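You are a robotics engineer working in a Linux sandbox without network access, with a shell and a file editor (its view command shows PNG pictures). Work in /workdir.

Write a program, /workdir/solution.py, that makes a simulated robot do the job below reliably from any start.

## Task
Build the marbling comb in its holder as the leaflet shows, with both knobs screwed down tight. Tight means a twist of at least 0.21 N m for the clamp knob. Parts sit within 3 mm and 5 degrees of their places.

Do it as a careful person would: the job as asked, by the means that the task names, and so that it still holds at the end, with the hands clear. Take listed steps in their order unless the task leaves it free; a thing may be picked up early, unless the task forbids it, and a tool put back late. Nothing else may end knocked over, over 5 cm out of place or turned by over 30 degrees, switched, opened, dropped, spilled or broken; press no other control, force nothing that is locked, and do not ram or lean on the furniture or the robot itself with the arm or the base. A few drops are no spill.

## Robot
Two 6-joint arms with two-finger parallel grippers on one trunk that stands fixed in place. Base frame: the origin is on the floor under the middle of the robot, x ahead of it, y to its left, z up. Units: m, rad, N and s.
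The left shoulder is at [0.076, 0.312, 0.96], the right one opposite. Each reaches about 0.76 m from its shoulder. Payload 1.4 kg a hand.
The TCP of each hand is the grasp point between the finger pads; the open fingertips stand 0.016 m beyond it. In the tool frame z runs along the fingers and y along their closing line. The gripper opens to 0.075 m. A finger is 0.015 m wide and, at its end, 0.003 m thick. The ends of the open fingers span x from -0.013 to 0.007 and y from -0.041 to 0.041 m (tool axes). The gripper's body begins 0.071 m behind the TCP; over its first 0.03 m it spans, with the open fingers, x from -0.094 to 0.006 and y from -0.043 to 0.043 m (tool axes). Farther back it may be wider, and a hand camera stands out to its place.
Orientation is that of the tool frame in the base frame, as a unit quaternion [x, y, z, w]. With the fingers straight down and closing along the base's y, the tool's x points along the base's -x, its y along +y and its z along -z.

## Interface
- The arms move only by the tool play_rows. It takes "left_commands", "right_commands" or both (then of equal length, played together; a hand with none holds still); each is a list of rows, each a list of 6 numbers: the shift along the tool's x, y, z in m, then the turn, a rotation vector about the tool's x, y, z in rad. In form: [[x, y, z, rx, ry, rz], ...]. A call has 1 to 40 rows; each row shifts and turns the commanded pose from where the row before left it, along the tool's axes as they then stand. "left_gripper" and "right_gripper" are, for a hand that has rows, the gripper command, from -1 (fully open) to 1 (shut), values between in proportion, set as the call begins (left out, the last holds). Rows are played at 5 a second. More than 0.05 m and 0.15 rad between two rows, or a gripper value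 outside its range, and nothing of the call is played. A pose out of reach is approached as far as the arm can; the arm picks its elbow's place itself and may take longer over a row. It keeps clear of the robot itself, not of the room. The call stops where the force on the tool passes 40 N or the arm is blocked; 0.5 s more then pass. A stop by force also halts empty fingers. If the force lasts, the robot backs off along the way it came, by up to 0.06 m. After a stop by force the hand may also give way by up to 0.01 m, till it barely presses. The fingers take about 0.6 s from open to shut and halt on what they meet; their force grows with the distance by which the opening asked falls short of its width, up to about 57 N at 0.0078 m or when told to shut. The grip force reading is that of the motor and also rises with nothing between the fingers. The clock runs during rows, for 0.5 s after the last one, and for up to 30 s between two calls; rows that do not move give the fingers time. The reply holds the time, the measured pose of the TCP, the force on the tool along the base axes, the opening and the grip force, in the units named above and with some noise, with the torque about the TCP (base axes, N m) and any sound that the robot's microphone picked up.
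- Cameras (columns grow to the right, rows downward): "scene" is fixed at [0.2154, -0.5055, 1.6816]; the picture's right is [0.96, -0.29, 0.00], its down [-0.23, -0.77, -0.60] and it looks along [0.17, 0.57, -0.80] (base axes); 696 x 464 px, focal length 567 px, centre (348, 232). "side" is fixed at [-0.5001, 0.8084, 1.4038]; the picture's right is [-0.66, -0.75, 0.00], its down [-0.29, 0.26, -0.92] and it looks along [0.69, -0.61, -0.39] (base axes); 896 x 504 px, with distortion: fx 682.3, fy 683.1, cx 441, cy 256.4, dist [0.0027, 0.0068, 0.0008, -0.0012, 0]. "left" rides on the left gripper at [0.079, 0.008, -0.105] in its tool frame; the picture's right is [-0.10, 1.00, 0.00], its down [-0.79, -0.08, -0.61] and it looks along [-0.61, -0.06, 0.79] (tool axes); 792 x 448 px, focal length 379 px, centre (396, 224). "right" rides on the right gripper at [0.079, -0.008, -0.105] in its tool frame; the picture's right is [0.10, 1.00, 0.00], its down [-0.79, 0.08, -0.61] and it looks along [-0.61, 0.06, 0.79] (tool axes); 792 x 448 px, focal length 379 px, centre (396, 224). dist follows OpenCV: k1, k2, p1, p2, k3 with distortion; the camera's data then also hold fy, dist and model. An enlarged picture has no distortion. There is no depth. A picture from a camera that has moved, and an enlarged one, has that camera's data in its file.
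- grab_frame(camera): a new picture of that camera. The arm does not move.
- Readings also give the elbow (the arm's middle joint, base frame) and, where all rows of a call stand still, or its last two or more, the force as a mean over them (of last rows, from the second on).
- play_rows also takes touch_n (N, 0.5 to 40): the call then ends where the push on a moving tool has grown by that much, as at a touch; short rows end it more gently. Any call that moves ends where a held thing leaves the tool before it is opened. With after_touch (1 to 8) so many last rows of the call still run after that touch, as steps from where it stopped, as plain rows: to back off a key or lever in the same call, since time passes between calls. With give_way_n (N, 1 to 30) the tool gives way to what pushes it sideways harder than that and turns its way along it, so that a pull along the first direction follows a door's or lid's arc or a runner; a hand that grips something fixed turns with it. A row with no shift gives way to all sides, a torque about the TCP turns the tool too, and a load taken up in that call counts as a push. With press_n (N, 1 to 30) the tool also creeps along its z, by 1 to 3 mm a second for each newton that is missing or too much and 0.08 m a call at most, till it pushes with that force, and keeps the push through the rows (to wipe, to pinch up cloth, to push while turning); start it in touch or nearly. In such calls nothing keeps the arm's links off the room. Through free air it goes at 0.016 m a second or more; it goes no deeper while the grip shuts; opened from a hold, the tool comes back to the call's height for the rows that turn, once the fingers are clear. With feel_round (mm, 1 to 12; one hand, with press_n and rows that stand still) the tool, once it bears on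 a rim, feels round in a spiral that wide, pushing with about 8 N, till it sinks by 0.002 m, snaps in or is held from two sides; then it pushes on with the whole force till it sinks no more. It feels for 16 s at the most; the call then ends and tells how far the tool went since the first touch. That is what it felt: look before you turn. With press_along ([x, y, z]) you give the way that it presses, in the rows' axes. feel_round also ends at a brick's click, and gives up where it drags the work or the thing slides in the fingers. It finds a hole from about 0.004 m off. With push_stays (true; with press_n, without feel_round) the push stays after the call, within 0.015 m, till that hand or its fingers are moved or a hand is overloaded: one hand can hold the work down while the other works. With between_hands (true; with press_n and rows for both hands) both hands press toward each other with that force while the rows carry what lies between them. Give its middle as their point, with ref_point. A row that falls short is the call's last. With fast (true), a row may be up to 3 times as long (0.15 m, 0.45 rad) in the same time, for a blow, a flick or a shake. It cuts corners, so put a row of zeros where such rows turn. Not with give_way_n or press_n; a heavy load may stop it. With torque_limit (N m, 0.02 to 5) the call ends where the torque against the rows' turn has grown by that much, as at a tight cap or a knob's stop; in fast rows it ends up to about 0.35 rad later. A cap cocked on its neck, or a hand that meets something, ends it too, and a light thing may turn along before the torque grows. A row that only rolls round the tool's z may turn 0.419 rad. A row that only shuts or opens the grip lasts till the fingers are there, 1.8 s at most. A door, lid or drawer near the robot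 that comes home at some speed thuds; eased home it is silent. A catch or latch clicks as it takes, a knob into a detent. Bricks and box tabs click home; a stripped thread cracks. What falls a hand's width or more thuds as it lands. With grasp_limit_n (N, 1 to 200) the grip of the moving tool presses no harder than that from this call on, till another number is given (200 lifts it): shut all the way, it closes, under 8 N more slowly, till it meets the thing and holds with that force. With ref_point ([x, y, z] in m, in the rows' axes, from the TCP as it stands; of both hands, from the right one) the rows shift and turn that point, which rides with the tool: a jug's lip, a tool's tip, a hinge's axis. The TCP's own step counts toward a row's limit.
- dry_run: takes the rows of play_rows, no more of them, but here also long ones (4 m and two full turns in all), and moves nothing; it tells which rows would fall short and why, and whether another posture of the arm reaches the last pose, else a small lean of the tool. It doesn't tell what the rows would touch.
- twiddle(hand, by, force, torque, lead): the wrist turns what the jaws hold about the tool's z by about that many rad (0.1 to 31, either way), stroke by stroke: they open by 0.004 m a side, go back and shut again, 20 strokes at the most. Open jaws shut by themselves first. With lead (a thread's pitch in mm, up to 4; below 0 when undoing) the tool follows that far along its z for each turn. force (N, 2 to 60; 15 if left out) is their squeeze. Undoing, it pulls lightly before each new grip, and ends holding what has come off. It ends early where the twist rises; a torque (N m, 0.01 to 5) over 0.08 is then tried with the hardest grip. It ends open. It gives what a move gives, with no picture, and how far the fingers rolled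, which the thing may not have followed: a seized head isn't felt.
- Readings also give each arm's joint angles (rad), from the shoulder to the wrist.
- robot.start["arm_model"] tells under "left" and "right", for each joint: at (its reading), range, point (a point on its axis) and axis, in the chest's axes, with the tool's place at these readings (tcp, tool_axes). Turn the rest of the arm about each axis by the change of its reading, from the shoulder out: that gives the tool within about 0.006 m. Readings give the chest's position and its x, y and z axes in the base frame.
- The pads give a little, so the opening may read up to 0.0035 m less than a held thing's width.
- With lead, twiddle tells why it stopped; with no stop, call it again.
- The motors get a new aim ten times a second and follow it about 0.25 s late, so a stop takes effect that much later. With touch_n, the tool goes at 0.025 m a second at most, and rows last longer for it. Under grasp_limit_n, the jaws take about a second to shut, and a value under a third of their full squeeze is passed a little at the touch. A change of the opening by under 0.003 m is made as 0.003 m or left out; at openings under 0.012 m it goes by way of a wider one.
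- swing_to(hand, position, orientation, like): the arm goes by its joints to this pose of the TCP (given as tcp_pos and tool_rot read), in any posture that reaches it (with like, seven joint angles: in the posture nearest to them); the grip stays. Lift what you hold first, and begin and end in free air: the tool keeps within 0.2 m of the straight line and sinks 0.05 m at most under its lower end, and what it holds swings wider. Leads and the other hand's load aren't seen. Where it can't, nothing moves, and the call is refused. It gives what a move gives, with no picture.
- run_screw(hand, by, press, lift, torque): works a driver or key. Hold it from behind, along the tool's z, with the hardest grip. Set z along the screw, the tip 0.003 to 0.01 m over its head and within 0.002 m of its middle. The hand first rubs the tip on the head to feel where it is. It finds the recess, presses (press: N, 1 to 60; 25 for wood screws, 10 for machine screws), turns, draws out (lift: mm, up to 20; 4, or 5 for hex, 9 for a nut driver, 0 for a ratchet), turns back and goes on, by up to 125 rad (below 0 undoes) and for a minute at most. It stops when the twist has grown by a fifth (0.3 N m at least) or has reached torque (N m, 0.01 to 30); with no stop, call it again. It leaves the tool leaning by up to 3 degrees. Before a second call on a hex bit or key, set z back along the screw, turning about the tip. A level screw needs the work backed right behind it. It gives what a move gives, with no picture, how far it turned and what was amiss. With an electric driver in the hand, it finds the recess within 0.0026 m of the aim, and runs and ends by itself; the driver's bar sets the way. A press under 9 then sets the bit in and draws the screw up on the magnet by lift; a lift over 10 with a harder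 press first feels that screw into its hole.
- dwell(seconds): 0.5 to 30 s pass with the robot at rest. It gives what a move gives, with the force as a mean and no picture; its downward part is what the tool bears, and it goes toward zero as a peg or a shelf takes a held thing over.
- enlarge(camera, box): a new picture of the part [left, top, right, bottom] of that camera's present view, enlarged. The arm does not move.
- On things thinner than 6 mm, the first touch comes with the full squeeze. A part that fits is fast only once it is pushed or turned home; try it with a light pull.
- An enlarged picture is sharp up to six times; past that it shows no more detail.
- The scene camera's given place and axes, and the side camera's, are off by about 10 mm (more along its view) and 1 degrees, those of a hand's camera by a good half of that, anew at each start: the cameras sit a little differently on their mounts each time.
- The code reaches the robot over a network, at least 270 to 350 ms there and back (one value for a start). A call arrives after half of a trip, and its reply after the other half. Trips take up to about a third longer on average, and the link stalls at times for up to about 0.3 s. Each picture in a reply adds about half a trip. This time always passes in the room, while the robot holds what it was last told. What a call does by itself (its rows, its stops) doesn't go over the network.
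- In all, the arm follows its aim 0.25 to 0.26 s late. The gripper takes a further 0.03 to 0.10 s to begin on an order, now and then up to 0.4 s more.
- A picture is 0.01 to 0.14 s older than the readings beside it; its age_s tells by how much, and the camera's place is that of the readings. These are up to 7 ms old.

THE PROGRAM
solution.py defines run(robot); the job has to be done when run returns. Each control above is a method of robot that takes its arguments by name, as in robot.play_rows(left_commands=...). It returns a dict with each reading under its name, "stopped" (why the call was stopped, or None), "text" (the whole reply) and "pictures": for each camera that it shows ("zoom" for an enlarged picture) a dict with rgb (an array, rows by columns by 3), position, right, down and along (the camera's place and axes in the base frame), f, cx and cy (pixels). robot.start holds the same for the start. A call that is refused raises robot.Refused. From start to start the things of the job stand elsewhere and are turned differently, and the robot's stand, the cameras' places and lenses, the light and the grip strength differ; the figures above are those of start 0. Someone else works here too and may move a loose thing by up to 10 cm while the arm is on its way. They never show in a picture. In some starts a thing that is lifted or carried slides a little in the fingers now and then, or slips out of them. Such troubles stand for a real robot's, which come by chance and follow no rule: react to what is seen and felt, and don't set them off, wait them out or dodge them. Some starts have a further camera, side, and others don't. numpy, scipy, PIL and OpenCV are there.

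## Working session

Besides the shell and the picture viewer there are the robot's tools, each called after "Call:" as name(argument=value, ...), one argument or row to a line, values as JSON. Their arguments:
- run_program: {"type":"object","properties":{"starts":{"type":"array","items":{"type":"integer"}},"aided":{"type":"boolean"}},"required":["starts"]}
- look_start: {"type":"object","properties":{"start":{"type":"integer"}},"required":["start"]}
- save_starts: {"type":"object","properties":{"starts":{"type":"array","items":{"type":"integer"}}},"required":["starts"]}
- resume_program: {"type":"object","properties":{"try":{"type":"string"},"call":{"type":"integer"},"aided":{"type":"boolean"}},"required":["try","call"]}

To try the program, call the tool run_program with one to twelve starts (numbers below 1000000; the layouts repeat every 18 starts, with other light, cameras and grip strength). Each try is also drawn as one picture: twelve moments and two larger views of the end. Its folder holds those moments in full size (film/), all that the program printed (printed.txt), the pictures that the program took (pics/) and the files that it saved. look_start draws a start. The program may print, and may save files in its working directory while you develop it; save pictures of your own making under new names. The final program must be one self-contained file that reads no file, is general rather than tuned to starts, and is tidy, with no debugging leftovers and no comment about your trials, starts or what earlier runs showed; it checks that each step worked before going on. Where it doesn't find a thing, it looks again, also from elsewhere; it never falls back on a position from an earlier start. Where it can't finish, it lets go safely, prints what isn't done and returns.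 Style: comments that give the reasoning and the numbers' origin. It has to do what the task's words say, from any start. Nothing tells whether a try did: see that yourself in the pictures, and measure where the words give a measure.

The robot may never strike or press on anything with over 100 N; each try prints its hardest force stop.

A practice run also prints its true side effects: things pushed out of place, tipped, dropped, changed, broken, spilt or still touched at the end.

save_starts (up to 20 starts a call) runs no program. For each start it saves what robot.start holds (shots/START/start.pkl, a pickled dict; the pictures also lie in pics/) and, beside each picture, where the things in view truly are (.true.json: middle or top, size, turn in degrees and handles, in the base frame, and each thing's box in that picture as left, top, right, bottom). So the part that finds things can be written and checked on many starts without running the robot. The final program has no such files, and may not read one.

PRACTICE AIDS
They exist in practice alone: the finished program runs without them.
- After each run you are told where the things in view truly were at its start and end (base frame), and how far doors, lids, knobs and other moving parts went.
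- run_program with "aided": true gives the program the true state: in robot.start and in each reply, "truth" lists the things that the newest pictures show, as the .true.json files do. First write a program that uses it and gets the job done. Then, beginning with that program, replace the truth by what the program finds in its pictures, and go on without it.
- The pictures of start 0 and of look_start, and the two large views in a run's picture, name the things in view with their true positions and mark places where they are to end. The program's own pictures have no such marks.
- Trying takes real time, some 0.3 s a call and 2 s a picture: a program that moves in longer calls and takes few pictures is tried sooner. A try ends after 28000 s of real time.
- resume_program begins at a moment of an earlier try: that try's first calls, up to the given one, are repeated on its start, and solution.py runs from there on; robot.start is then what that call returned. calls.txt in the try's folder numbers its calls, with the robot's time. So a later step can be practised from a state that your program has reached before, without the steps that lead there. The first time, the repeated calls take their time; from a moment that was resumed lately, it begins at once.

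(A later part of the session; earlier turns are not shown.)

```bash
cd /workdir; cat src/40_bench.py
```

```text
# ---------------------------------------------------------------- the bench

def spot(side, x, y, z, heading, tilt, roll=0):
    """A tool pose given for the left arm, in m and degrees (heading: toward the middle); mirrored for the right."""
    s = SIDE[side]
    return Pose([x, s * y, z], hand_turn(-s * heading * DEG, tilt * DEG) @ about(2, s * roll * DEG))


def resting(height, lean, count, period=2 * np.pi):
    """Poses over the base frame's origin, at `count` bearings."""
    return [Pose(height * UP, about(2, k * period / count) @ about(1, lean * DEG)) for k in range(count)]


# How each part usually rests, with its origin's height over the table. A pin or peg that lies leans on its head and tip.
LYING = {THICK: resting(5.9 * MM, 84.5, 12), THIN: resting(5.9 * MM, 84.5, 12), PEG: resting(7.5 * MM, 82, 12),
         KNOB: resting(12 * MM, 0, 2, np.pi / 4)}
RESTS = {THICK: resting(59.5 * MM, 0, 1), THIN: resting(59.5 * MM, 0, 1), PEG: resting(7.5 * MM, 82, 24),
         KNOB: LYING[KNOB] + resting(38 * MM, 0, 1), BLOCK: resting(26 * MM, 0, 45, np.pi), STRIP: resting(19 * MM, 0, 90, np.pi)}


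def strip_rests(strip, table):
    """How a strip may lie where it is: on the rack, on the table, or propped on the rack's ends at about 20 degrees."""
    rests = ((RACK_HEIGHT, 0), (0, 0), (7, -20), (7, 20))
    return [Pose(np.r_[strip.pose.p[:2], table + THICKNESS[strip.shape] + height * MM],
                 about(2, wrap(strip.pose.yaw, np.pi)) @ about(1, roll * DEG)) for height, roll in rests]


class Bench:
    """What stands on the table, how it is found and how a hand gets past it."""

    def __init__(self, robot):
        self.arms = {side: Arm(robot, side) for side in SIDE}
        self.calibration = Calibration(self.arms)
        self.loose, self.fitted, self.leaflet = [], [], None
        self.paint = {}  # for each kind of pin, the splashes on the table that look like its head
        self.misses = []  # things that a close look did not confirm
        self.at_work = set()  # the arms that are not parked at their sides

    @property
    def holder(self):
        return Thing(HOLDER, self.calibration.holder)

    @property
    def table(self):
        return self.holder.pose.p[2] - BAR_HEIGHT

    def leaflet_at(self, x, y):
        return Thing(LEAFLET, self.holder.pose @ Pose([x, y, 3 * MM - BAR_HEIGHT], about(1, LEAFLET_LEAN)))

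    def things(self, without=()):
        """All that is known. Until the leaflet is found, it is taken to stand all along the holder's back."""
        leaflets = [self.leaflet] if self.leaflet else [self.leaflet_at(0.04, y) for y in (-0.18, 0.18)]
        fixed = [self.holder, Thing(COUNTER, self.holder.pose)] + leaflets
        return [thing for thing in fixed + self.fitted + self.loose if thing not in without]

    def other(self, arm):
        return self.arms["left" if arm.side == "right" else "right"]

    def obstacles(self, arm, without=()):
        other = self.other(arm)
        hand = [Thing(HAND, other.pose)] + [other.held() for _ in [other.load] if other.load]
        return self.things(without) + hand * (other in self.at_work and arm in self.at_work)

    # ------------------------------------------------------------ keeping clear

    def clearance(self, arm, poses, opening, without=(), load=None, floor=0.0):
        """For a stack of tool poses: how far the hand, and a load in it, stay from the table and all things."""
        camera, opening = arm.mount @ (-CAMERA_BEHIND * MM * UP), np.broadcast_to(opening, len(poses.p))
        fingers = (poses @ hand_corners(opening))[..., 2].min(-1) + 3 * MM  # their tips may all but touch the table
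        lowest = np.minimum(fingers, (poses @ camera)[..., 2] - CAMERA_RADIUS * MM)
        gaps, things = lowest - self.table + floor, self.obstacles(arm, without)
        # The plate that carries the arms reaches 0.13 m ahead at shoulder height.
        for point, radius in ((camera, CAMERA_RADIUS * MM), (np.array([-0.044, 0, -0.085]), 0.05), (np.zeros(3), 0.04)):
            gaps = np.minimum(gaps, (poses @ point - [0.13, 0, 0.96])[..., ::2].max(-1) - radius)
        cloud = np.vstack([thing.pose @ thing.shape.skin for thing in things])
        middles = poses @ np.array([0, 0, -0.08])
        cloud = cloud[np.all((cloud > middles.min(0, initial=9) - 0.16) & (cloud < middles.max(0, initial=-9) + 0.16), 1)]
        tree = cKDTree(cloud)
        for k in np.flatnonzero(gaps > 0):
            near = cloud[tree.query_ball_point(middles[k], 0.15)]
            near = near[near[:, 2] > lowest[k] - 0.04]
            gaps[k] = hand_distance(poses[k].inv @ near, opening[k], camera).min(initial=min(gaps[k], 0.04))
        if load:
            points = poses @ (load.pose @ load.shape.skin[::len(load.shape.skin) // 250 + 1])
            gaps = np.minimum(gaps, np.minimum(points[..., 2] - self.table, points[..., 0] - 0.13).min(-1))
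            for thing in things:
                gaps = np.minimum(gaps, thing.distance(points).min(-1))
        return gaps

    def detours(self, arm, start, goal):
        """Yields ways between two poses, as their corners in joint space: raised ever higher, then at random."""
        first, last, raising = arm.joints(start), arm.joints(goal), np.array([0, -1, 0, 1, 0, 0])  # keeps the tool's tilt
        for up, down in sorted(grid(*[(0, 0.08, 0.17, 0.3, 0.45)] * 2), key=sum):
            yield [first] + [(q + by * raising).clip(JOINT_LOW, JOINT_HIGH) for q, by in ((first, up), (last, down)) if by] + [last]
        steps = RANDOM.uniform([0, 0.6], [0.6, 1], (2000, 2))[..., None] * goal.minus(start)
        scatter = np.linspace(0.03, 0.15, 2000)[:, None, None] * (RANDOM.normal(size=(2000, 2, 3)) + 0.7 * UP)
        vias = start.turned(steps[..., 3:], start.p) + steps[..., :3] + scatter
        fine = (arm.leeway(vias) > 0.05) & np.all((vias.p > [0.22, -0.55, 0.8]) & (vias.p < [0.75, 0.55, 1.2]), -1)
        corners = arm.joints(vias[fine.all(1)])
        for pair in corners[::len(corners) // 75 + 1]:
            yield [first, *pair, last]

    def route(self, arm, start, goal, opening, without=(), load=None):
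        """Poses to swing through from start to goal, and the pace that is safe."""
        detours, best, most = self.detours(arm, start, goal), None, -1.0
        for tried in range(400):
            corners = np.array(next(detours, best))
            if tried > 100 and len(best) > 2:  # bend the best way so far
                corners = best.copy()
                corners[1:-1] = RANDOM.normal(best[1:-1], 0.05).clip(JOINT_LOW, JOINT_HIGH)
            legs = [np.linspace(a, b, int(np.abs(b - a).max() / 0.03) + 2) for a, b in zip(corners, corners[1:])]
            poses = forward(arm.side, np.vstack(legs) + arm.offsets)
            from_ends = np.array([norm(poses.p - poses.p[k]) for k in (0, -1)])
            # Under way, the hand stays above whatever may have been put on the table unseen.
            gaps = self.clearance(arm, poses, opening, without, load, -np.minimum(0.055, 0.2 * from_ends.min(0)))

            def spare(wanted, widening):
                return np.min(gaps - np.minimum(wanted, (gaps[[0, -1], None] - 2 * MM + widening * from_ends).min(0)))

            # The arm cuts corners by up to a centimetre at speed, but less so near a move's ends.
            if spare(15 * MM, 0.25) >= 0:
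                return forward(arm.side, corners[1:] + arm.offsets), 1.0
            if spare(7 * MM, 0.05) > most:
                best, most = corners, spare(7 * MM, 0.05)
            if tried >= 24 and most >= 0:
                break
        if most < -2 * MM:
            raise Trouble(f"there is no clear way for the {arm.side} hand")
        return forward(arm.side, best[1:] + arm.offsets), 0.35

    def go(self, arm, goal, opening=None, without=(), pace=1.0, **options):
        """Takes a hand through free air to a pose."""
        if arm.leeway(goal) < 0:
            raise Trouble("a pose is out of reach")
        if arm not in self.at_work:  # unless both were set to work, one hand waits at its side
            for other in list(self.at_work):
                self.park(other)
            self.at_work.add(arm)
        for _ in range(3):  # the robot may cut a swing short to keep clear of itself
            arm.find_aim()
            way, safe = self.route(arm, arm.pose, goal, max(arm.opening, opening or 0), without, arm.load)
            stopped = arm.swing(*way, pace=min(pace, safe), opening=opening, **options)
            arm.check_load()
            if stopped != "fell short":
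                break
        if stopped:
            raise Trouble(f"the {arm.side} hand stopped on its way: {stopped}")

    def park(self, arm):
        self.go(arm, spot(arm.side, 0.28, 0.43, 0.98, 10, 12), hold=1)
        self.at_work.remove(arm)

    # ------------------------------------------------------------ looking round

    def vantages(self, arm, points, count=500):
        """Random free poses of a hand, and how well its camera sees each of the points from there (0 to 1)."""
        x, y, z, heading, tilt, roll = RANDOM.uniform([0.22, -0.05, 0.9, -60, -10, -40], [0.66, 0.52, 1.03, 100, 50, 40], (8 * count, 6)).T
        s = SIDE[arm.side]
        poses = Pose(np.c_[x, s * y, z], hand_turn(-s * heading * DEG, tilt * DEG) @ about(2, roll * DEG))
        poses = poses[arm.leeway(poses) > 0.2][:count]
        poses = poses[self.clearance(arm, poses, 0.0, floor=-0.09) > 0.03]  # over whatever may stand unknown
        probe, values = arm.foresee(0.0), []
        for pose in poses:
            probe.pose = pose @ arm.mount
            seen = probe.shows(probe.project(points), 20)
            for thing in (self.holder, self.leaflet or self.leaflet_at(0.15, 0)):
                seen[seen] = ~thing.hides(probe.pose.p, points[seen], 4 * MM)
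            values.append(seen * np.minimum(1, (0.32 / norm(points - probe.pose.p)) ** 2))
        return poses, np.array(values)

    def viewpoint(self, arm, points, opening, near=None, without=()):
        """A free pose from which a hand's camera sees the points well: from close by, and from near a given pose."""
        count, middle, probe = 4000, points.mean(0), arm.foresee(opening)
        aside = 260 if arm.load else 60  # a thing in the hand takes up the middle of the picture
        heading, tilt, roll, column, row, distance = RANDOM.uniform([-1.4, -0.2, -0.7, 396 - aside, 50, 0.15],
                                                                    [1.4, 1.1, 0.7, 396 + aside, 150, 0.5], (count, 6)).T
        R = hand_turn(bearing(middle - arm.base) + heading, tilt) @ about(2, roll)
        sight = unit(np.c_[np.c_[column, row] - probe.centre, np.full(count, probe.f)]) * distance[:, None]
        poses = Pose(middle - (R @ (arm.mount @ sight)[..., None])[..., 0], R)
        steep = unit((poses @ arm.mount).p - middle)[:, 2]
        worth = np.minimum(1, 0.19 / distance) * np.clip(steep / 0.45, 0.01, 1)
        if near is not None:
            worth = worth / (1 + 0.4 * norm(poses.minus(near)[:, 3:]))
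        order = np.argsort(-worth)
        order = order[arm.leeway(poses[order]) > 0.15]
        free = (k for some in np.array_split(order, 20)
                for k in some[self.clearance(arm, poses[some], opening, load=arm.load) > 0.015])
        screens, best, best_worth = self.obstacles(arm, without), None, 0.0
        for k in free:
            if worth[k] < best_worth:
                break
            probe.pose = poses[k] @ arm.mount
            seen = probe.shows(probe.project(points), 10)
            for thing in screens + [arm.held(poses[k]) for _ in [arm.load] if arm.load]:
                seen[seen] = ~thing.hides(probe.pose.p, points[seen], MM)
            if worth[k] * seen.mean() ** 2 > best_worth:
                best, best_worth = poses[k], worth[k] * seen.mean() ** 2
        note("viewpoint", arm.side, len(order), round(best_worth, 2))  # DEV
        if best is None:
            raise Trouble(f"the {arm.side} camera has no view of its work")
        return best

    def sweep(self, arm, count, near=None):
        """Yields views that show the arm's half of the table, or the place `near`, from different sides."""
        points = grid(np.arange(0.3, 0.79, 0.03), SIDE[arm.side] * np.arange(-0.09, 0.53, 0.03), [self.table + 0.01])
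        points = points[self.holder.distance(points) > 0.005]
        wanted = np.ones(len(points)) if near is None else np.exp(-(norm(points - near) / 0.15) ** 2)
        poses, values = self.vantages(arm, points)
        wanted = wanted / (values.mean(0) + 0.03) ** 0.5  # nooks that few poses show count the more
        for _ in range(count):
            best = (values * wanted).sum(1).argmax()
            wanted = wanted * np.exp(-values[best])
            values[norm(poses.p - poses.p[best]) < 0.09] *= 0.3
            self.go(arm, poses[best], 0.0, hold=1)
            yield arm.look()

    def survey(self):
        """Calibrates both arms on the holder and returns views of the whole table."""
        views = []
        for arm in self.arms.values():
            self.park(arm)
        for side, arm in self.arms.items():
            for x in (0.27, 0.32, 0.37):
                if x > 0.27:  # something dark lay behind the fingers
                    self.go(arm, spot(side, x, 0.45, 0.95, -20, 12), hold=1)
                views.append(arm.look())
                arm.white = views[-1].white
                if arm.find_mount(views[-1:]):
                    break
            else:
                raise Trouble(f"the {side} camera does not show its fingers")
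            for pose in self.sighting_poses(arm):
                if arm.leeway(pose) > 0.1:
                    self.go(arm, pose, 0.0, hold=1)
                    views.append(arm.look())
                    self.calibration.sight(views[-1])
            if len(self.calibration.sightings[side]) < 3:
                raise Trouble(f"the {side} camera does not find the holder")
            for view in self.sweep(arm, 4):
                views.append(view)
                self.calibration.sight(view, 1)
        for view in views:
            self.arms[view.side].place(view)
        return views

    def sighting_poses(self, arm):
        """Postures that tell the six joints' offsets apart. The first ones are safe with the holder unknown."""
        yield spot(arm.side, 0.42, 0.10, 1.0, 10, 24)
        yield spot(arm.side, 0.31, 0.10, 0.96, 12, 35, -30)
        if not self.calibration.sightings[arm.side]:
            yield spot(arm.side, 0.36, 0.28, 0.97, 20, 35)
        if self.calibration.sightings[arm.side]:
            x, y, _ = self.holder.pose.p * [1, SIDE[arm.side], 1]
            yield spot(arm.side, x - 0.08, y + 0.12, 0.92, 10, 45)
            yield spot(arm.side, x - 0.12, y + 0.22, 0.92, 62, 33, 35)
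            yield spot(arm.side, x - 0.12, y + 0.37, 0.93, 34, 45)

    # ------------------------------------------------------------ finding things

    def scan(self, views):
        screens = [self.holder.pose @ HOLDER.solids[k].skin() for k in (0, -1, -2)]  # the bar and its two posts
        return Scan(views, screens + [thing.pose @ thing.shape.skin for thing in [self.leaflet] + self.fitted])

    def on_table(self, point):
        x, y, _ = self.holder.pose.inv @ point
        return x > TABLE_FRONT and y < TABLE_SIDE

    def candidates(self, scan, shape, rests, count, taken=()):
        """The things that are most likely parts of a kind, by their colours and their fit to the views' edges."""
        small, misses, found = len(shape.skin) < 500, [miss for miss in self.misses if miss.shape is shape], []
        search = scan.search(shape, [rest + self.table * UP for rest in rests], 0.05 if small else 0.3, taken)
        search = (entry for entry in search if self.on_table(entry[1].pose.p))
        for score, thing in itertools.islice(search, count and count + small + len(misses)):
            spread = [3 * MM, 3 * MM, 1.5 * MM, DEG, DEG, 12 * DEG] if small else [4 * MM, 4 * MM, 2 * MM, 0.5 * DEG, 0.5 * DEG, 2 * DEG]
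            fit = track(scan.views, thing, spread, (3, 2) if small else (8, 5, 3, 2), [self.holder], thing.pose.p)
            note("candidate", shape.name, round(score, 2), round(fit.share, 2), fit.count, (self.holder.pose.inv @ fit.pose.p / MM).round(), round(fit.pose.yaw / DEG))  # DEV
            doubts = sum(norm(miss.pose.p - fit.pose.p) < 0.015 for miss in misses)
            found.append((score * fit.share * 0.5 ** doubts, thing.at(fit.pose)))
        return [thing for _, thing in sorted(found, key=lambda entry: -entry[0])[:count]]

    def find_things(self, views):
        """Finds all that stands on the table in views of it. The hands must be empty."""
        if not self.leaflet:
            spread = [0.022, 0.06, 0.5 * MM, 0.001, 0.001, 0.08]
            fits = [locate(views, self.leaflet_at(0.11, 0), spread, [self.holder], tries=0) for _ in range(2)]
            self.leaflet = Thing(LEAFLET, max(fits, key=lambda fit: fit.count).pose)
        scan, counts = self.scan(views), collections.Counter(KIT) - collections.Counter(thing.shape for thing in self.fitted)
        known = [thing for thing in self.loose if thing.shape in THICKNESS and thing not in self.misses]
        self.loose = [thing for thing in self.loose if thing.shape is RACK]
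        self.find_strips(scan, [shape for shape in THICKNESS if counts[shape]], known)
        for shape in (BLOCK, THICK, THIN, PEG, KNOB):
            rests, taken = RESTS[shape], [thing for thing in self.loose if shape is BLOCK and thing.shape in THICKNESS]
            if shape in self.paint:  # by now a pin may have fallen
                rests, taken = rests + LYING[shape][:1], self.paint[shape]
            elif shape in (THICK, THIN):
                self.paint[shape] = [thing for _, thing in scan.search(shape, [LYING[shape][0] + self.table * UP], 0.08)]
            self.loose += self.candidates(scan, shape, rests, counts[shape], taken)

    def find_strips(self, scan, shapes, known):
        """Finds the strips. Unless one lies where it is known, the cork is told by its speckles: it is three times as grainy."""
        def corkiness(strip):
            return sum(1 if old.shape is CORK else -1 for old in known if norm(old.pose.p - strip.pose.p) < 0.025) + grain(strip)

        def grain(strip):
            points, values = strip.pose @ (grid((-15, 15), np.arange(-160, 161, 2), [0]) * MM), [[0.01]]
            for view in scan.views:
                pixels = view.project(points)
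                step = 1.5 * unit(view.project(points + MM * strip.pose.R[:, 1]) - pixels)
                before, here, after = (view.brightness(pixels + k * step) for k in (-1, 0, 1))
                sharp = view.shows(pixels, 5) & (norm(points - view.pose.p) < 0.33) & (view.sample("wood", pixels) > 0.3)
                values.append(np.abs(before + after - 2 * here)[sharp])
            return np.median(np.concatenate(values))

        strips = self.candidates(scan, STRIP, RESTS[STRIP], len(shapes))
        if len(strips) < len(shapes):
            raise Trouble("a strip is not in sight")
        for strip, shape in zip(sorted(strips, key=corkiness, reverse=True), shapes):
            fits = [track(scan.views, Thing(shape, rest), [2 * MM, 2 * MM, MM, 0.5 * DEG, 0.5 * DEG, DEG], (6, 4, 3, 2), [self.holder], rest.p)
                    for rest in strip_rests(Thing(shape, strip.pose), self.table)]
            note("strip", shape.name, [round(fit.score, 2) for fit in fits])  # DEV
            pose = max(fits, key=lambda fit: fit.score).pose
            if not self.loose:  # the cork starts on the rack's far half
                self.loose.append(Thing(RACK, level(np.r_[pose.p[:2], self.table], pose.yaw) @ Pose([-38 * MM, 0, 0])))
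            self.loose.append(Thing(shape, pose))
```

```bash
cd /workdir; cat src/50_handling.py
```

```text
# ---------------------------------------------------------------- taking and setting down
# A grip is a part's pose in the tool frame. The camera rides under a hand that reaches out, so few
# grips suit both the place where a part lies and the one where it belongs: the planner tries them all,
# and has the part set down and taken anew if none does.

Grips = collections.namedtuple("Grips", "poses width firm fit")  # firm, fit: worth for carrying and for fitting, 0 to 1
Plan = collections.namedtuple("Plan", "score arm grip width tool stop")  # stop: the tool's pose for setting down, if need be


def pinches(width, depths, steepest):
    """Grips across a round part, its origin at given depths along the fingers, at all tilts from its axis."""
    tilt, depth = grid(np.r_[np.arange(-177.5, 25, 7.5), np.arange(25, 75, 2.5), np.arange(75, 180, 7.5)], depths).T
    poses = Pose(np.outer(depth * MM, UP), np.swapaxes(hand_turn(0, tilt * DEG), -1, -2))
    firm = 1 - 0.03 * (depth - depths[0])
    fit = np.where((tilt >= steepest) & (tilt < 75), firm - 0.6 * ((tilt - 45) * DEG) ** 2, 0)  # at 45 degrees the camera sees most
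    return Grips(poses, np.full(len(tilt), width * MM), firm, fit)


def edge_grips(width, offsets, heights):
    """Grips from above across a strip, at places along it, with the fingers' leading corner at given heights."""
    along, heading, tilt, z = grid(offsets, (-90, 90), np.arange(-10, 41, 10), heights).T
    R, corner = hand_turn(heading * DEG, tilt * DEG), np.outer(np.clip(tilt / 20, -1, 1), [6, 0, 0]) + 15.3 * UP
    poses = Pose((np.c_[0 * z, along, z] - (R @ corner[..., None])[..., 0]) * MM, R).inv
    firm = 1 - 0.3 * (along / offsets[-1]) ** 2 - 0.3 * (tilt * DEG) ** 2 - 0.04 * (z - heights[0])
    return Grips(poses, np.full(len(z), width * MM), firm, firm)


def face_grips(underside, top, across):
    """Grips on a strip from its near side, with a level hand and one finger above the other."""
    along, heading, roll = grid((-30, 0, 30), np.arange(-50, 51, 10), (-90, 90)).T
    R = hand_turn(heading * DEG, 90 * DEG) @ about(2, roll * DEG)
    poses = Pose((np.outer(along, [0, 1, 0]) + [across, 0, (underside + top) / 2]) * MM, R).inv
    fit = 1 - 0.1 * (along / 30) ** 2 - 0.3 * (heading * DEG) ** 2
    return Grips(poses, np.full(len(fit), (top - underside) * MM), fit, fit)


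GRIPS = {THICK: pinches(12, (7, 10.5, 14), 25), THIN: pinches(12, (7, 10.5, 14), 25), PEG: pinches(16, (7, 10, 12.5), 25),
         KNOB: pinches(29.6, (5, 8), 25),
         CORK: edge_grips(44, np.arange(-140, 141, 20), (-8.5, -3.3)),  # the second is for a cork on the bare table
         CLAMP: edge_grips(HANDLE_WIDTH, np.arange(-60, 61, 20), (4, 10))}
FACE_GRIPS = {CORK: face_grips(-CORK_THICKNESS, 0, -6), CLAMP: face_grips(-CLAMP_THICKNESS, HANDLE_HEIGHT, -2)}
SQUEEZE = {THICK: 20, THIN: 20, PEG: 25, KNOB: 25, CORK: 25, CLAMP: 50}  # N
PLAY = 10 * MM  # the fingers open this much wider than a part
HOVER = 25 * MM * UP
HANDS_APART = 65 * MM  # along a strip that both hands hold
HEADINGS = np.arange(0, 360, 10) * DEG


def standing(thing):
    return thing.pose.R[2, 2] > 0.9


def stances(thing):
    """Poses that the closing fingers make a part take, with their closing line level, and how little each turns it."""
    p, axis = thing.pose.p, thing.pose.R[:, 2]
    if thing.shape in THICKNESS:  # within 5 degrees, the pads right it
        return thing.pose @ Pose(R=about(1, np.array([0, -4]) * DEG)), np.array([1, 0.8])
    if standing(thing) and thing.shape is not KNOB:
        return level(p, HEADINGS), np.ones(len(HEADINGS))
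    if standing(thing):
        flat, skew = grid(np.arange(8) * np.pi / 4, np.array([-12, 0, 12]) * DEG).T
        return level(p, thing.pose.yaw + flat + skew), 1 - 3 * skew ** 2
    spin, skew = grid((0, np.pi), np.arange(-24, 25, 8) * DEG).T
    return Pose(p, about(2, bearing(axis) + skew) @ about(1, np.arccos(axis[2])) @ about(2, spin)), 1 - 2.5 * skew ** 2


def in_own_axes(pose, spread):
    """A spread (three shifts in mm, three turns in degrees) along a pose's own axes."""
    return np.kron(np.eye(2), pose.R) * np.maximum(spread, 0.01) * np.repeat([MM, DEG], 3)


def best_of(views, thing, guesses, spread, others, by_colour=True):
    """The best fit of a part from several guesses at its pose. A knob fits well at any turn, so all are tried for it."""
    fits = []
    for guess in guesses:
        fits.append(locate(views, thing.at(guess), in_own_axes(guess, spread), others, by_colour=by_colour, tries=4))
        if fits[-1].share > 0.88 and thing.shape is not KNOB:
            break
    return max(fits, key=lambda fit: fit.score)


class Handler(Bench):
    """Takes parts up and sets them down."""

    def find(self, shape):
        for thing in self.loose:
            if thing.shape is shape:
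                return thing
        raise Trouble(f"no {shape.name} is in sight")

    def nearest(self, thing):
        return min(self.arms.values(), key=lambda arm: norm(thing.pose.p - arm.base))

    # ------------------------------------------------------------ planning; scores run from 0 (impossible) to 1

    def reach(self, arm, poses, lift):
        """How well an arm reaches tool poses, and `lift` above them."""
        leeway = np.minimum(arm.leeway(poses), arm.leeway(poses + lift * UP))
        return np.clip(leeway / 0.25, 0, 1) * (1 - 0.08 * arm.joints(poses)[..., 4] ** 2)

    def room(self, arm, poses, openings, lift, without=()):
        """How much room a hand has to come down to tool poses from `lift` above."""
        score = np.ones(len(poses.p))
        for height in sorted({0, lift / 3, lift}):
            good = score > 0
            if good.any():
                gaps = self.clearance(arm, poses[good] + height * UP, openings[good], without)
                score[good] = np.clip((gaps - MM) / (3.5 * MM), 0, score[good])
        return score

    def rate(self, arm, grips, poses, worth, openings, lift, without=()):
        """For each grip on a part that may be at any of the poses: the best score, times `worth`, and its tool pose."""
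        tools = poses[None] @ grips.inv[:, None]
        bound, rows = self.reach(arm, tools, lift) * worth, np.arange(len(grips.p))
        score, choice = np.zeros(len(rows)), np.zeros(len(rows), int)
        for column in np.argsort(-bound).T:  # room is slow to reckon, so only where it can matter
            due = np.flatnonzero(bound[rows, column] > score + 0.02)
            if len(due):
                found = bound[due, column[due]] * self.room(arm, tools[due, column[due]], openings[due], lift, without)
                better = due[found > score[due]]
                score[better], choice[better] = found[found > score[due]], column[better]
        return score, tools[rows, choice]

    def stops(self, thing):
        """Where a part can be set down to be taken anew: for each place, the poses that are alike to the fingers."""
        others = self.things([thing])
        if thing.shape in THICKNESS:  # on its own half of the rack, or on the table in front of that
            own = 38 if thing.shape is CORK else -38
            spots = np.r_[grid([own], np.arange(-48, 49, 16), [RACK_HEIGHT]), grid((-95, -125), (-50, 0, 50), [0])] * MM
            poses = self.find(RACK).pose @ level(spots[:, None] + THICKNESS[thing.shape] * UP, np.array([0, np.pi]))
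            poses = poses[(self.holder.pose.inv @ poses.p[:, 0])[:, 0] > TABLE_FRONT + 0.04]
            points, others = poses[:, 0] @ thing.shape.skin[::3], [other for other in others if other.shape is not RACK]
            return poses[np.min([other.distance(points).min(-1) for other in others], 0) > 5 * MM]
        spots = self.holder.pose @ grid(np.arange(TABLE_FRONT + 0.05, 0.01, 0.015), np.arange(-0.45, 0.46, 0.015), [0.008 - BAR_HEIGHT])
        free, chosen = np.min([other.distance(spots) for other in others], 0).clip(0, 0.055), []
        free -= 0.03 * np.min([norm(spots - arm.base) for arm in self.arms.values()], 0)
        while len(chosen) < 14 and free.max() > 0.008:
            chosen.append(spots[free.argmax()] * [1, 1, 0] + self.table * UP)
            free[norm(spots - spots[free.argmax()]) < 0.07] = 0
        if thing.shape is KNOB:  # raised on an empty block, it can be taken by a flatter hand
            chosen += [block.pose @ (-40 * MM * np.sign(block.pose.R[0, 1]) * np.eye(3)[1]) for block in self.loose if block.shape is BLOCK]
        rests = [poses[worth == 1] for poses, worth in (stances(thing.at(rest)) for rest in LYING[thing.shape])]
        poses = Pose([rest.p + at for at in chosen for rest in rests], [rest.R for _ in chosen for rest in rests])
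        points = poses[:, 0] @ thing.shape.skin[::10] + 0.011 * UP
        return poses[np.min([other.distance(points).min(-1) for other in others], 0) > 0.01]

    def fitting(self, thing, goals, lift):
        """For each arm and grip: how well it brings a part to one of the goal poses."""
        grips = GRIPS[thing.shape]
        return np.array([self.rate(arm, grips.poses, goals, grips.fit[:, None], grips.width + PLAY - 2 * MM, lift, [thing])[0]
                         for arm in self.arms.values()])

    def stowing(self, arm, thing, holds, widths):
        """For each grip: how well the arm sets a part down with it, not far from where it is, and the tool's pose for that."""
        places = self.stops(thing)
        places = Pose(places.p.reshape(-1, 3), places.R.reshape(-1, 3, 3))
        if not len(places.p):
            return np.zeros(len(widths)), None
        if thing.shape in THICKNESS:
            worth = 1 - 3 * norm(places.p - self.find(RACK).pose.p)
        else:
            worth = 1 / (1 + norm(places.p - thing.pose.p))
        return self.rate(arm, holds, places, worth, widths + PLAY, 0.04, [thing])

    def movable(self, thing):
        """For each arm and grip: how well it sets a part down somewhere."""
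        grips = GRIPS[thing.shape]
        return np.array([self.stowing(arm, thing, grips.poses, grips.width)[0] * grips.firm for arm in self.arms.values()])

    def plan(self, thing, onward, stops=3):
        """How to take a part so that, with as few stops as can be, it ends in an arm and grip that `onward` scores well."""
        grips, arms = GRIPS[thing.shape], list(self.arms.values())
        openings, (poses, worth) = grips.width + PLAY, stances(thing)
        best, via, table = None, None, None
        for count in range(stops + 1):
            takes = [self.rate(arm, grips.poses, poses, worth * value[:, None], openings, 0.04, [thing]) for arm, value in zip(arms, onward)]
            scores = np.array([score for score, _ in takes])
            a, g = np.unravel_index(scores.argmax(), scores.shape)
            if scores[a, g] > (1.25 * best.score if best else 0):
                best = Plan(scores[a, g], arms[a], grips.poses[g], grips.width[g], takes[a][1][g], via and via[a][g])
            if count == stops or best and best.score > 0.4:
                return best
            if table is None:  # how well each arm, with each grip, sets the part down at each stop or takes it there
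                places = self.stops(thing)
                if not len(places.p):
                    return best
                tools = places[None] @ grips.poses.inv[:, None, None]
                table = np.array([self.reach(arm, tools, 0.04) for arm in arms])
                table[table < 0.3] = 0
                for arm, score in zip(arms, table):
                    due = np.nonzero(score)
                    score[due] *= self.room(arm, tools[due], openings[due[0]], 0, [thing])
            there = (table * onward[..., None, None]).max((0, 1, 3)) * (1 - 0.2 * norm(places.p[:, 0] - thing.pose.p))
            both = (np.sqrt(table) * there[:, None]).reshape(onward.shape + (-1,))
            onward = both.max(-1) * grips.firm
            via = [tools[(np.arange(len(choice)),) + np.unravel_index(choice, table.shape[2:])] for choice in both.argmax(-1)]

    # ------------------------------------------------------------ doing

    def view_of(self, arm, thing, near=None, opening=0.0, strayed=0.0):
        """Goes and takes a picture of a part from close by, and of the table as far round it as it may have `strayed`."""
        shape, strip = thing.shape, thing.shape in THICKNESS
        points = thing.pose @ (shape.skin[::len(shape.skin) // 30] if strip else shape.patches[0][1])
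        if strayed:
            points = np.r_[points, thing.pose.p + ring(0.6 * strayed / MM, 0)]
        self.go(arm, self.viewpoint(arm, points, opening, near, [thing]), None if arm.load else opening, hold=2)
        return arm.look(thing.pose @ (-0.01 * UP), 0.42 if strip else 0.13 + 2 * strayed)

    def inspect(self, arm, thing, near=None, opening=0.0, strayed=0.0):
        """Finds a loose part anew."""
        view, shape, pose = self.view_of(arm, thing, near, opening, strayed), thing.shape, thing.pose
        others = self.things([thing]) + ([arm.held()] if arm.load else [])
        if strayed:
            def moved(x):
                return thing.pose.turned(x[..., 2:] * UP, thing.pose.p) + x * [1, 1, 0]

            pose = moved(anneal(lambda x: colour_match(view, moved(x), shape.patches) - norm(x[:, :2]), [strayed, strayed, np.pi])[0])
        if shape in THICKNESS:
            guesses = sorted(strip_rests(thing, self.table), key=lambda rest: norm((rest.minus(pose) * [1, 1, 1, 0.03, 0.03, 0])))
            guesses, spread = guesses + [pose], [3, 4, 1.5, 0.4, 1.5, 0.7]
        elif shape is KNOB:
            guesses, spread = [pose @ level((0, 0, 0), a * DEG) for a in (0, 22.5)], [2, 2, 0.7, 0.3, 0.3, 6]
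        elif standing(thing):
            guesses, spread = [pose], [2, 2, 0.7, 1.5, 1.5, 0]
        else:  # from afar the head is found more surely than the way that the shaft points
            guesses, spread = [pose.turned(a * DEG * UP, pose.p) for a in (0, 45, -45, 90, -90, 135, -135, 180)], [0.7, 2, 2, 9, 1, 0]
        best = best_of([view], thing, guesses, spread, others)
        colour = colour_match(view, best.pose, shape.patches[:1], unseen=0.6)
        note("inspect", shape.name, round(best.share, 2), best.count, round(colour, 2), (best.pose.minus(thing.pose) / UNITS).round(1), "at", (self.holder.pose.inv @ best.pose.p / MM + 71 * UP).round(1))  # DEV
        keep(view, thing.at(best.pose))  # DEV
        if best.share < (0.66 if colour > 0.25 else 0.85):
            self.misses.append(thing)
            raise Trouble(f"a {shape.name} is not where it was")
        thing.pose = best.pose

    def descend(self, arm, pose, point=0.01 * UP, within=0.9 * MM):
        """Comes straight down to a tool pose that is under the hand, and settles a point of the tool there."""
        def gap():
            return arm.pose @ point - pose @ point

        arm.settle(pose + gap()[2] * UP, point, (2 * MM, 5 * MM), 2)
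        for _ in range(3):  # the joints' friction can pass for a touch
            if not arm.line(arm.aim_for(pose + 2 * MM * UP), pace=0.3, hold=2, touch_n=12):
                break
        if norm(gap()) < 8 * MM:
            arm.settle(pose, point, (within, 0.9 * MM), 5)
        if norm(gap()) > within + 3 * MM:
            raise Trouble(f"something is in the way of the {arm.side} hand")

    def grasp(self, arm, shape, width, squeeze):
        arm.play([], 0.0, hold=3, grasp_limit_n=squeeze)
        note("took", shape.name, round(width / MM, 1), round(arm.opening / MM, 1))  # DEV
        if abs(arm.opening - width + 1.2 * MM) > 3 * MM:  # the pads give a little
            arm.play([], max(width, arm.opening) + PLAY, hold=3)
            raise Trouble(f"the {arm.side} fingers missed a {shape.name}")
        arm.width = arm.opening

    def hover(self, arm, thing, tool, opening):
        """Brings the open fingers right over a part, by sight. Returns the tool's pose for taking it.

        The joints' play leaves a hand up to 4 mm to one side, and a knob that one finger meets first tips over.
        """
        self.go(arm, tool + HOVER, opening, hold=2)
        for _ in range(4):
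            point = tool @ (0.01 * UP)
            view = arm.look(point, 0.15)
            fit = locate([view], thing, [1.5 * MM, 1.5 * MM, MM] + [0.5 * DEG] * 3, self.things([thing]), point, by_colour=False, tries=2)
            shift = fit.pose @ (thing.pose.inv @ point) - point
            note("hover", round(fit.share, 2), fit.count, (shift / MM).round(1), (tool.R.T @ (arm.pose.p - tool.p - shift - HOVER) / MM).round(1))  # DEV
            keep(view, thing.at(fit.pose))  # DEV
            if fit.share < 0.7:
                if colour_match(view, thing.pose, thing.shape.patches[:1], unseen=0.6) < 0.08:
                    raise Trouble(f"a {thing.shape.name} has been moved")
                break
            thing.pose, tool = thing.pose + shift, tool + shift
            if abs((arm.pose.p - tool.p - HOVER) @ tool.R[:, 1]) < (1.2 if thing.shape is KNOB else 2.2) * MM:
                break
            arm.line(arm.aim_for(tool + HOVER), hold=2)
        return tool

    def take(self, thing, plan):
        arm = plan.arm
        self.descend(arm, self.hover(arm, thing, plan.tool, plan.width + PLAY))
        try:
            self.grasp(arm, thing.shape, plan.width, SQUEEZE[thing.shape])
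        except Trouble:
            self.misses.append(thing)
            raise
        self.loose.remove(thing)
        arm.load = thing.at(plan.grip)
        arm.rise(0.04, pace=0.3)
        arm.check_load()

    def let_go(self, arm, rise=0.03):
        """Opens the fingers and draws them away. Returns the part, where the hand left it."""
        thing = arm.held()
        arm.play([], arm.width + PLAY, hold=3)
        arm.load = None
        arm.rise(rise, pace=0.4, hold=1)
        return thing

    def set_down(self, arm, tool):
        rest = tool @ arm.load.pose
        self.go(arm, tool + HOVER, hold=1)
        with contextlib.suppress(Trouble):  # a part that has slid in the fingers touches down early
            self.descend(arm, tool + 0.5 * MM * UP)
        arm.check_load()
        self.loose.append(self.let_go(arm).at(rest))
        return self.loose[-1]

    def put_away(self, arm):
        """Sets down whatever a hand holds, and returns it."""
        thing = arm.held()
        if thing.shape in THICKNESS and abs(arm.load.pose.R[1, 2]) > 0.7:  # a hand that holds it by its faces can't get low enough
            grips, taker = GRIPS[thing.shape], self.other(arm)
            apart = SIDE[taker.side] * (grips.poses.inv.p[:, 1] - arm.load.pose.inv.p[1]) > HANDS_APART
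            best = (self.stowing(taker, thing, grips.poses, grips.width)[0] * grips.firm * apart).argmax()
            arm = self.hand_over(arm, grips.poses[best], grips.width[best])
        score, tools = self.stowing(arm, thing, arm.load.pose[None], np.array([arm.width]))
        return self.set_down(arm, tools[0] if score[0] else self.lowering(arm))

    def lowering(self, arm):
        """Where no usual rest is in reach: a tool pose with the held part just over the table, as flat as can be."""
        x, y, heading, tilt, roll = RANDOM.uniform([TABLE_FRONT + 0.07, -0.42, -2, -0.7, -1.6], [0, 0.42, 2, 1.3, 1.6], (20000, 5)).T
        skin = arm.load.shape.skin[::len(arm.load.shape.skin) // 30]
        parts = Pose(self.holder.pose @ np.c_[x, y, 0 * x], hand_turn(heading, tilt) @ about(2, roll) @ arm.load.pose.R)
        heights = (parts @ skin)[..., 2]
        parts = (parts + np.outer(self.table + 2 * MM - heights.min(1), UP))[np.argsort(np.ptp(heights, axis=1))]
        parts = parts[self.reach(arm, parts @ arm.load.pose.inv, 0.03) > 0.3]
        parts = parts[np.min([thing.distance(parts @ skin).min(-1) for thing in self.things()], 0) > 0.015]
        tools = parts @ arm.load.pose.inv
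        tools = tools[self.room(arm, tools, np.full(len(tools.p), arm.width + PLAY), 0.03) > 0.5]
        if not len(tools.p):
            raise Trouble(f"the {arm.side} hand finds no place for a {arm.load.shape.name}")
        return tools[0]

    def meeting(self, giver, holds, grip):
        """A pose in the air where a strip that one hand `holds` can be taken by the other with a grip."""
        taker = self.other(giver)
        x, y, z, yaw = RANDOM.uniform([0.3, -0.25, 0.9, -0.8], [0.55, 0.25, 1.03, 0.8], (6000, 4)).T
        places, back = level(np.c_[x, y, z], yaw), Pose(-0.05 * UP)
        leeway = np.min([arm.leeway(places @ own.inv @ step) for arm, own in ((giver, holds), (taker, grip)) for step in (Pose(), back)], 0)
        best = np.argsort(0.1 * np.abs(yaw) + 0.3 * np.abs(y) - 0.5 * x - np.minimum(leeway, 0.25))[:200]
        best = best[leeway[best] > 0.05]
        for (arm, own), step in itertools.product(((giver, holds), (taker, grip)), (Pose(), back)):
            best = best[self.clearance(arm, places[best] @ own.inv @ step, 0.07) > 0.025]
        if not len(best):
            raise Trouble("the hands find no place to meet")
        note("meeting", places.p[best[0]], round(yaw[best[0]] / DEG), leeway[best[0]].round(2))  # DEV
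        return places[best[0]]

    def hand_over(self, giver, grip, width):
        """Passes a strip to the other hand, which takes it with a grip. Returns that arm."""
        taker, strip, back = self.other(giver), giver.load, Pose(-0.05 * UP)
        self.go(giver, self.meeting(giver, strip.pose, grip) @ strip.pose.inv, pace=0.7, hold=2)
        giver.check_load()
        tool = giver.held().pose @ grip.inv
        self.at_work.add(taker)
        self.go(taker, tool @ back, width + 0.028, hold=1)
        taker.line(taker.aim_for(tool), pace=0.4, hold=2)
        taker.settle(tool, within=(1.5 * MM, 1.5 * MM), tries=2)
        try:
            self.grasp(taker, strip.shape, width, SQUEEZE[CLAMP])
        except Trouble:
            taker.line(taker.aim @ back, pace=0.3)
            self.park(taker)
            raise
        taker.load, giver.load = strip.at(grip), None
        giver.play([], giver.width + 0.016, hold=3)
        giver.line(giver.aim @ back, pace=0.5)
        self.park(giver)
        return taker
```

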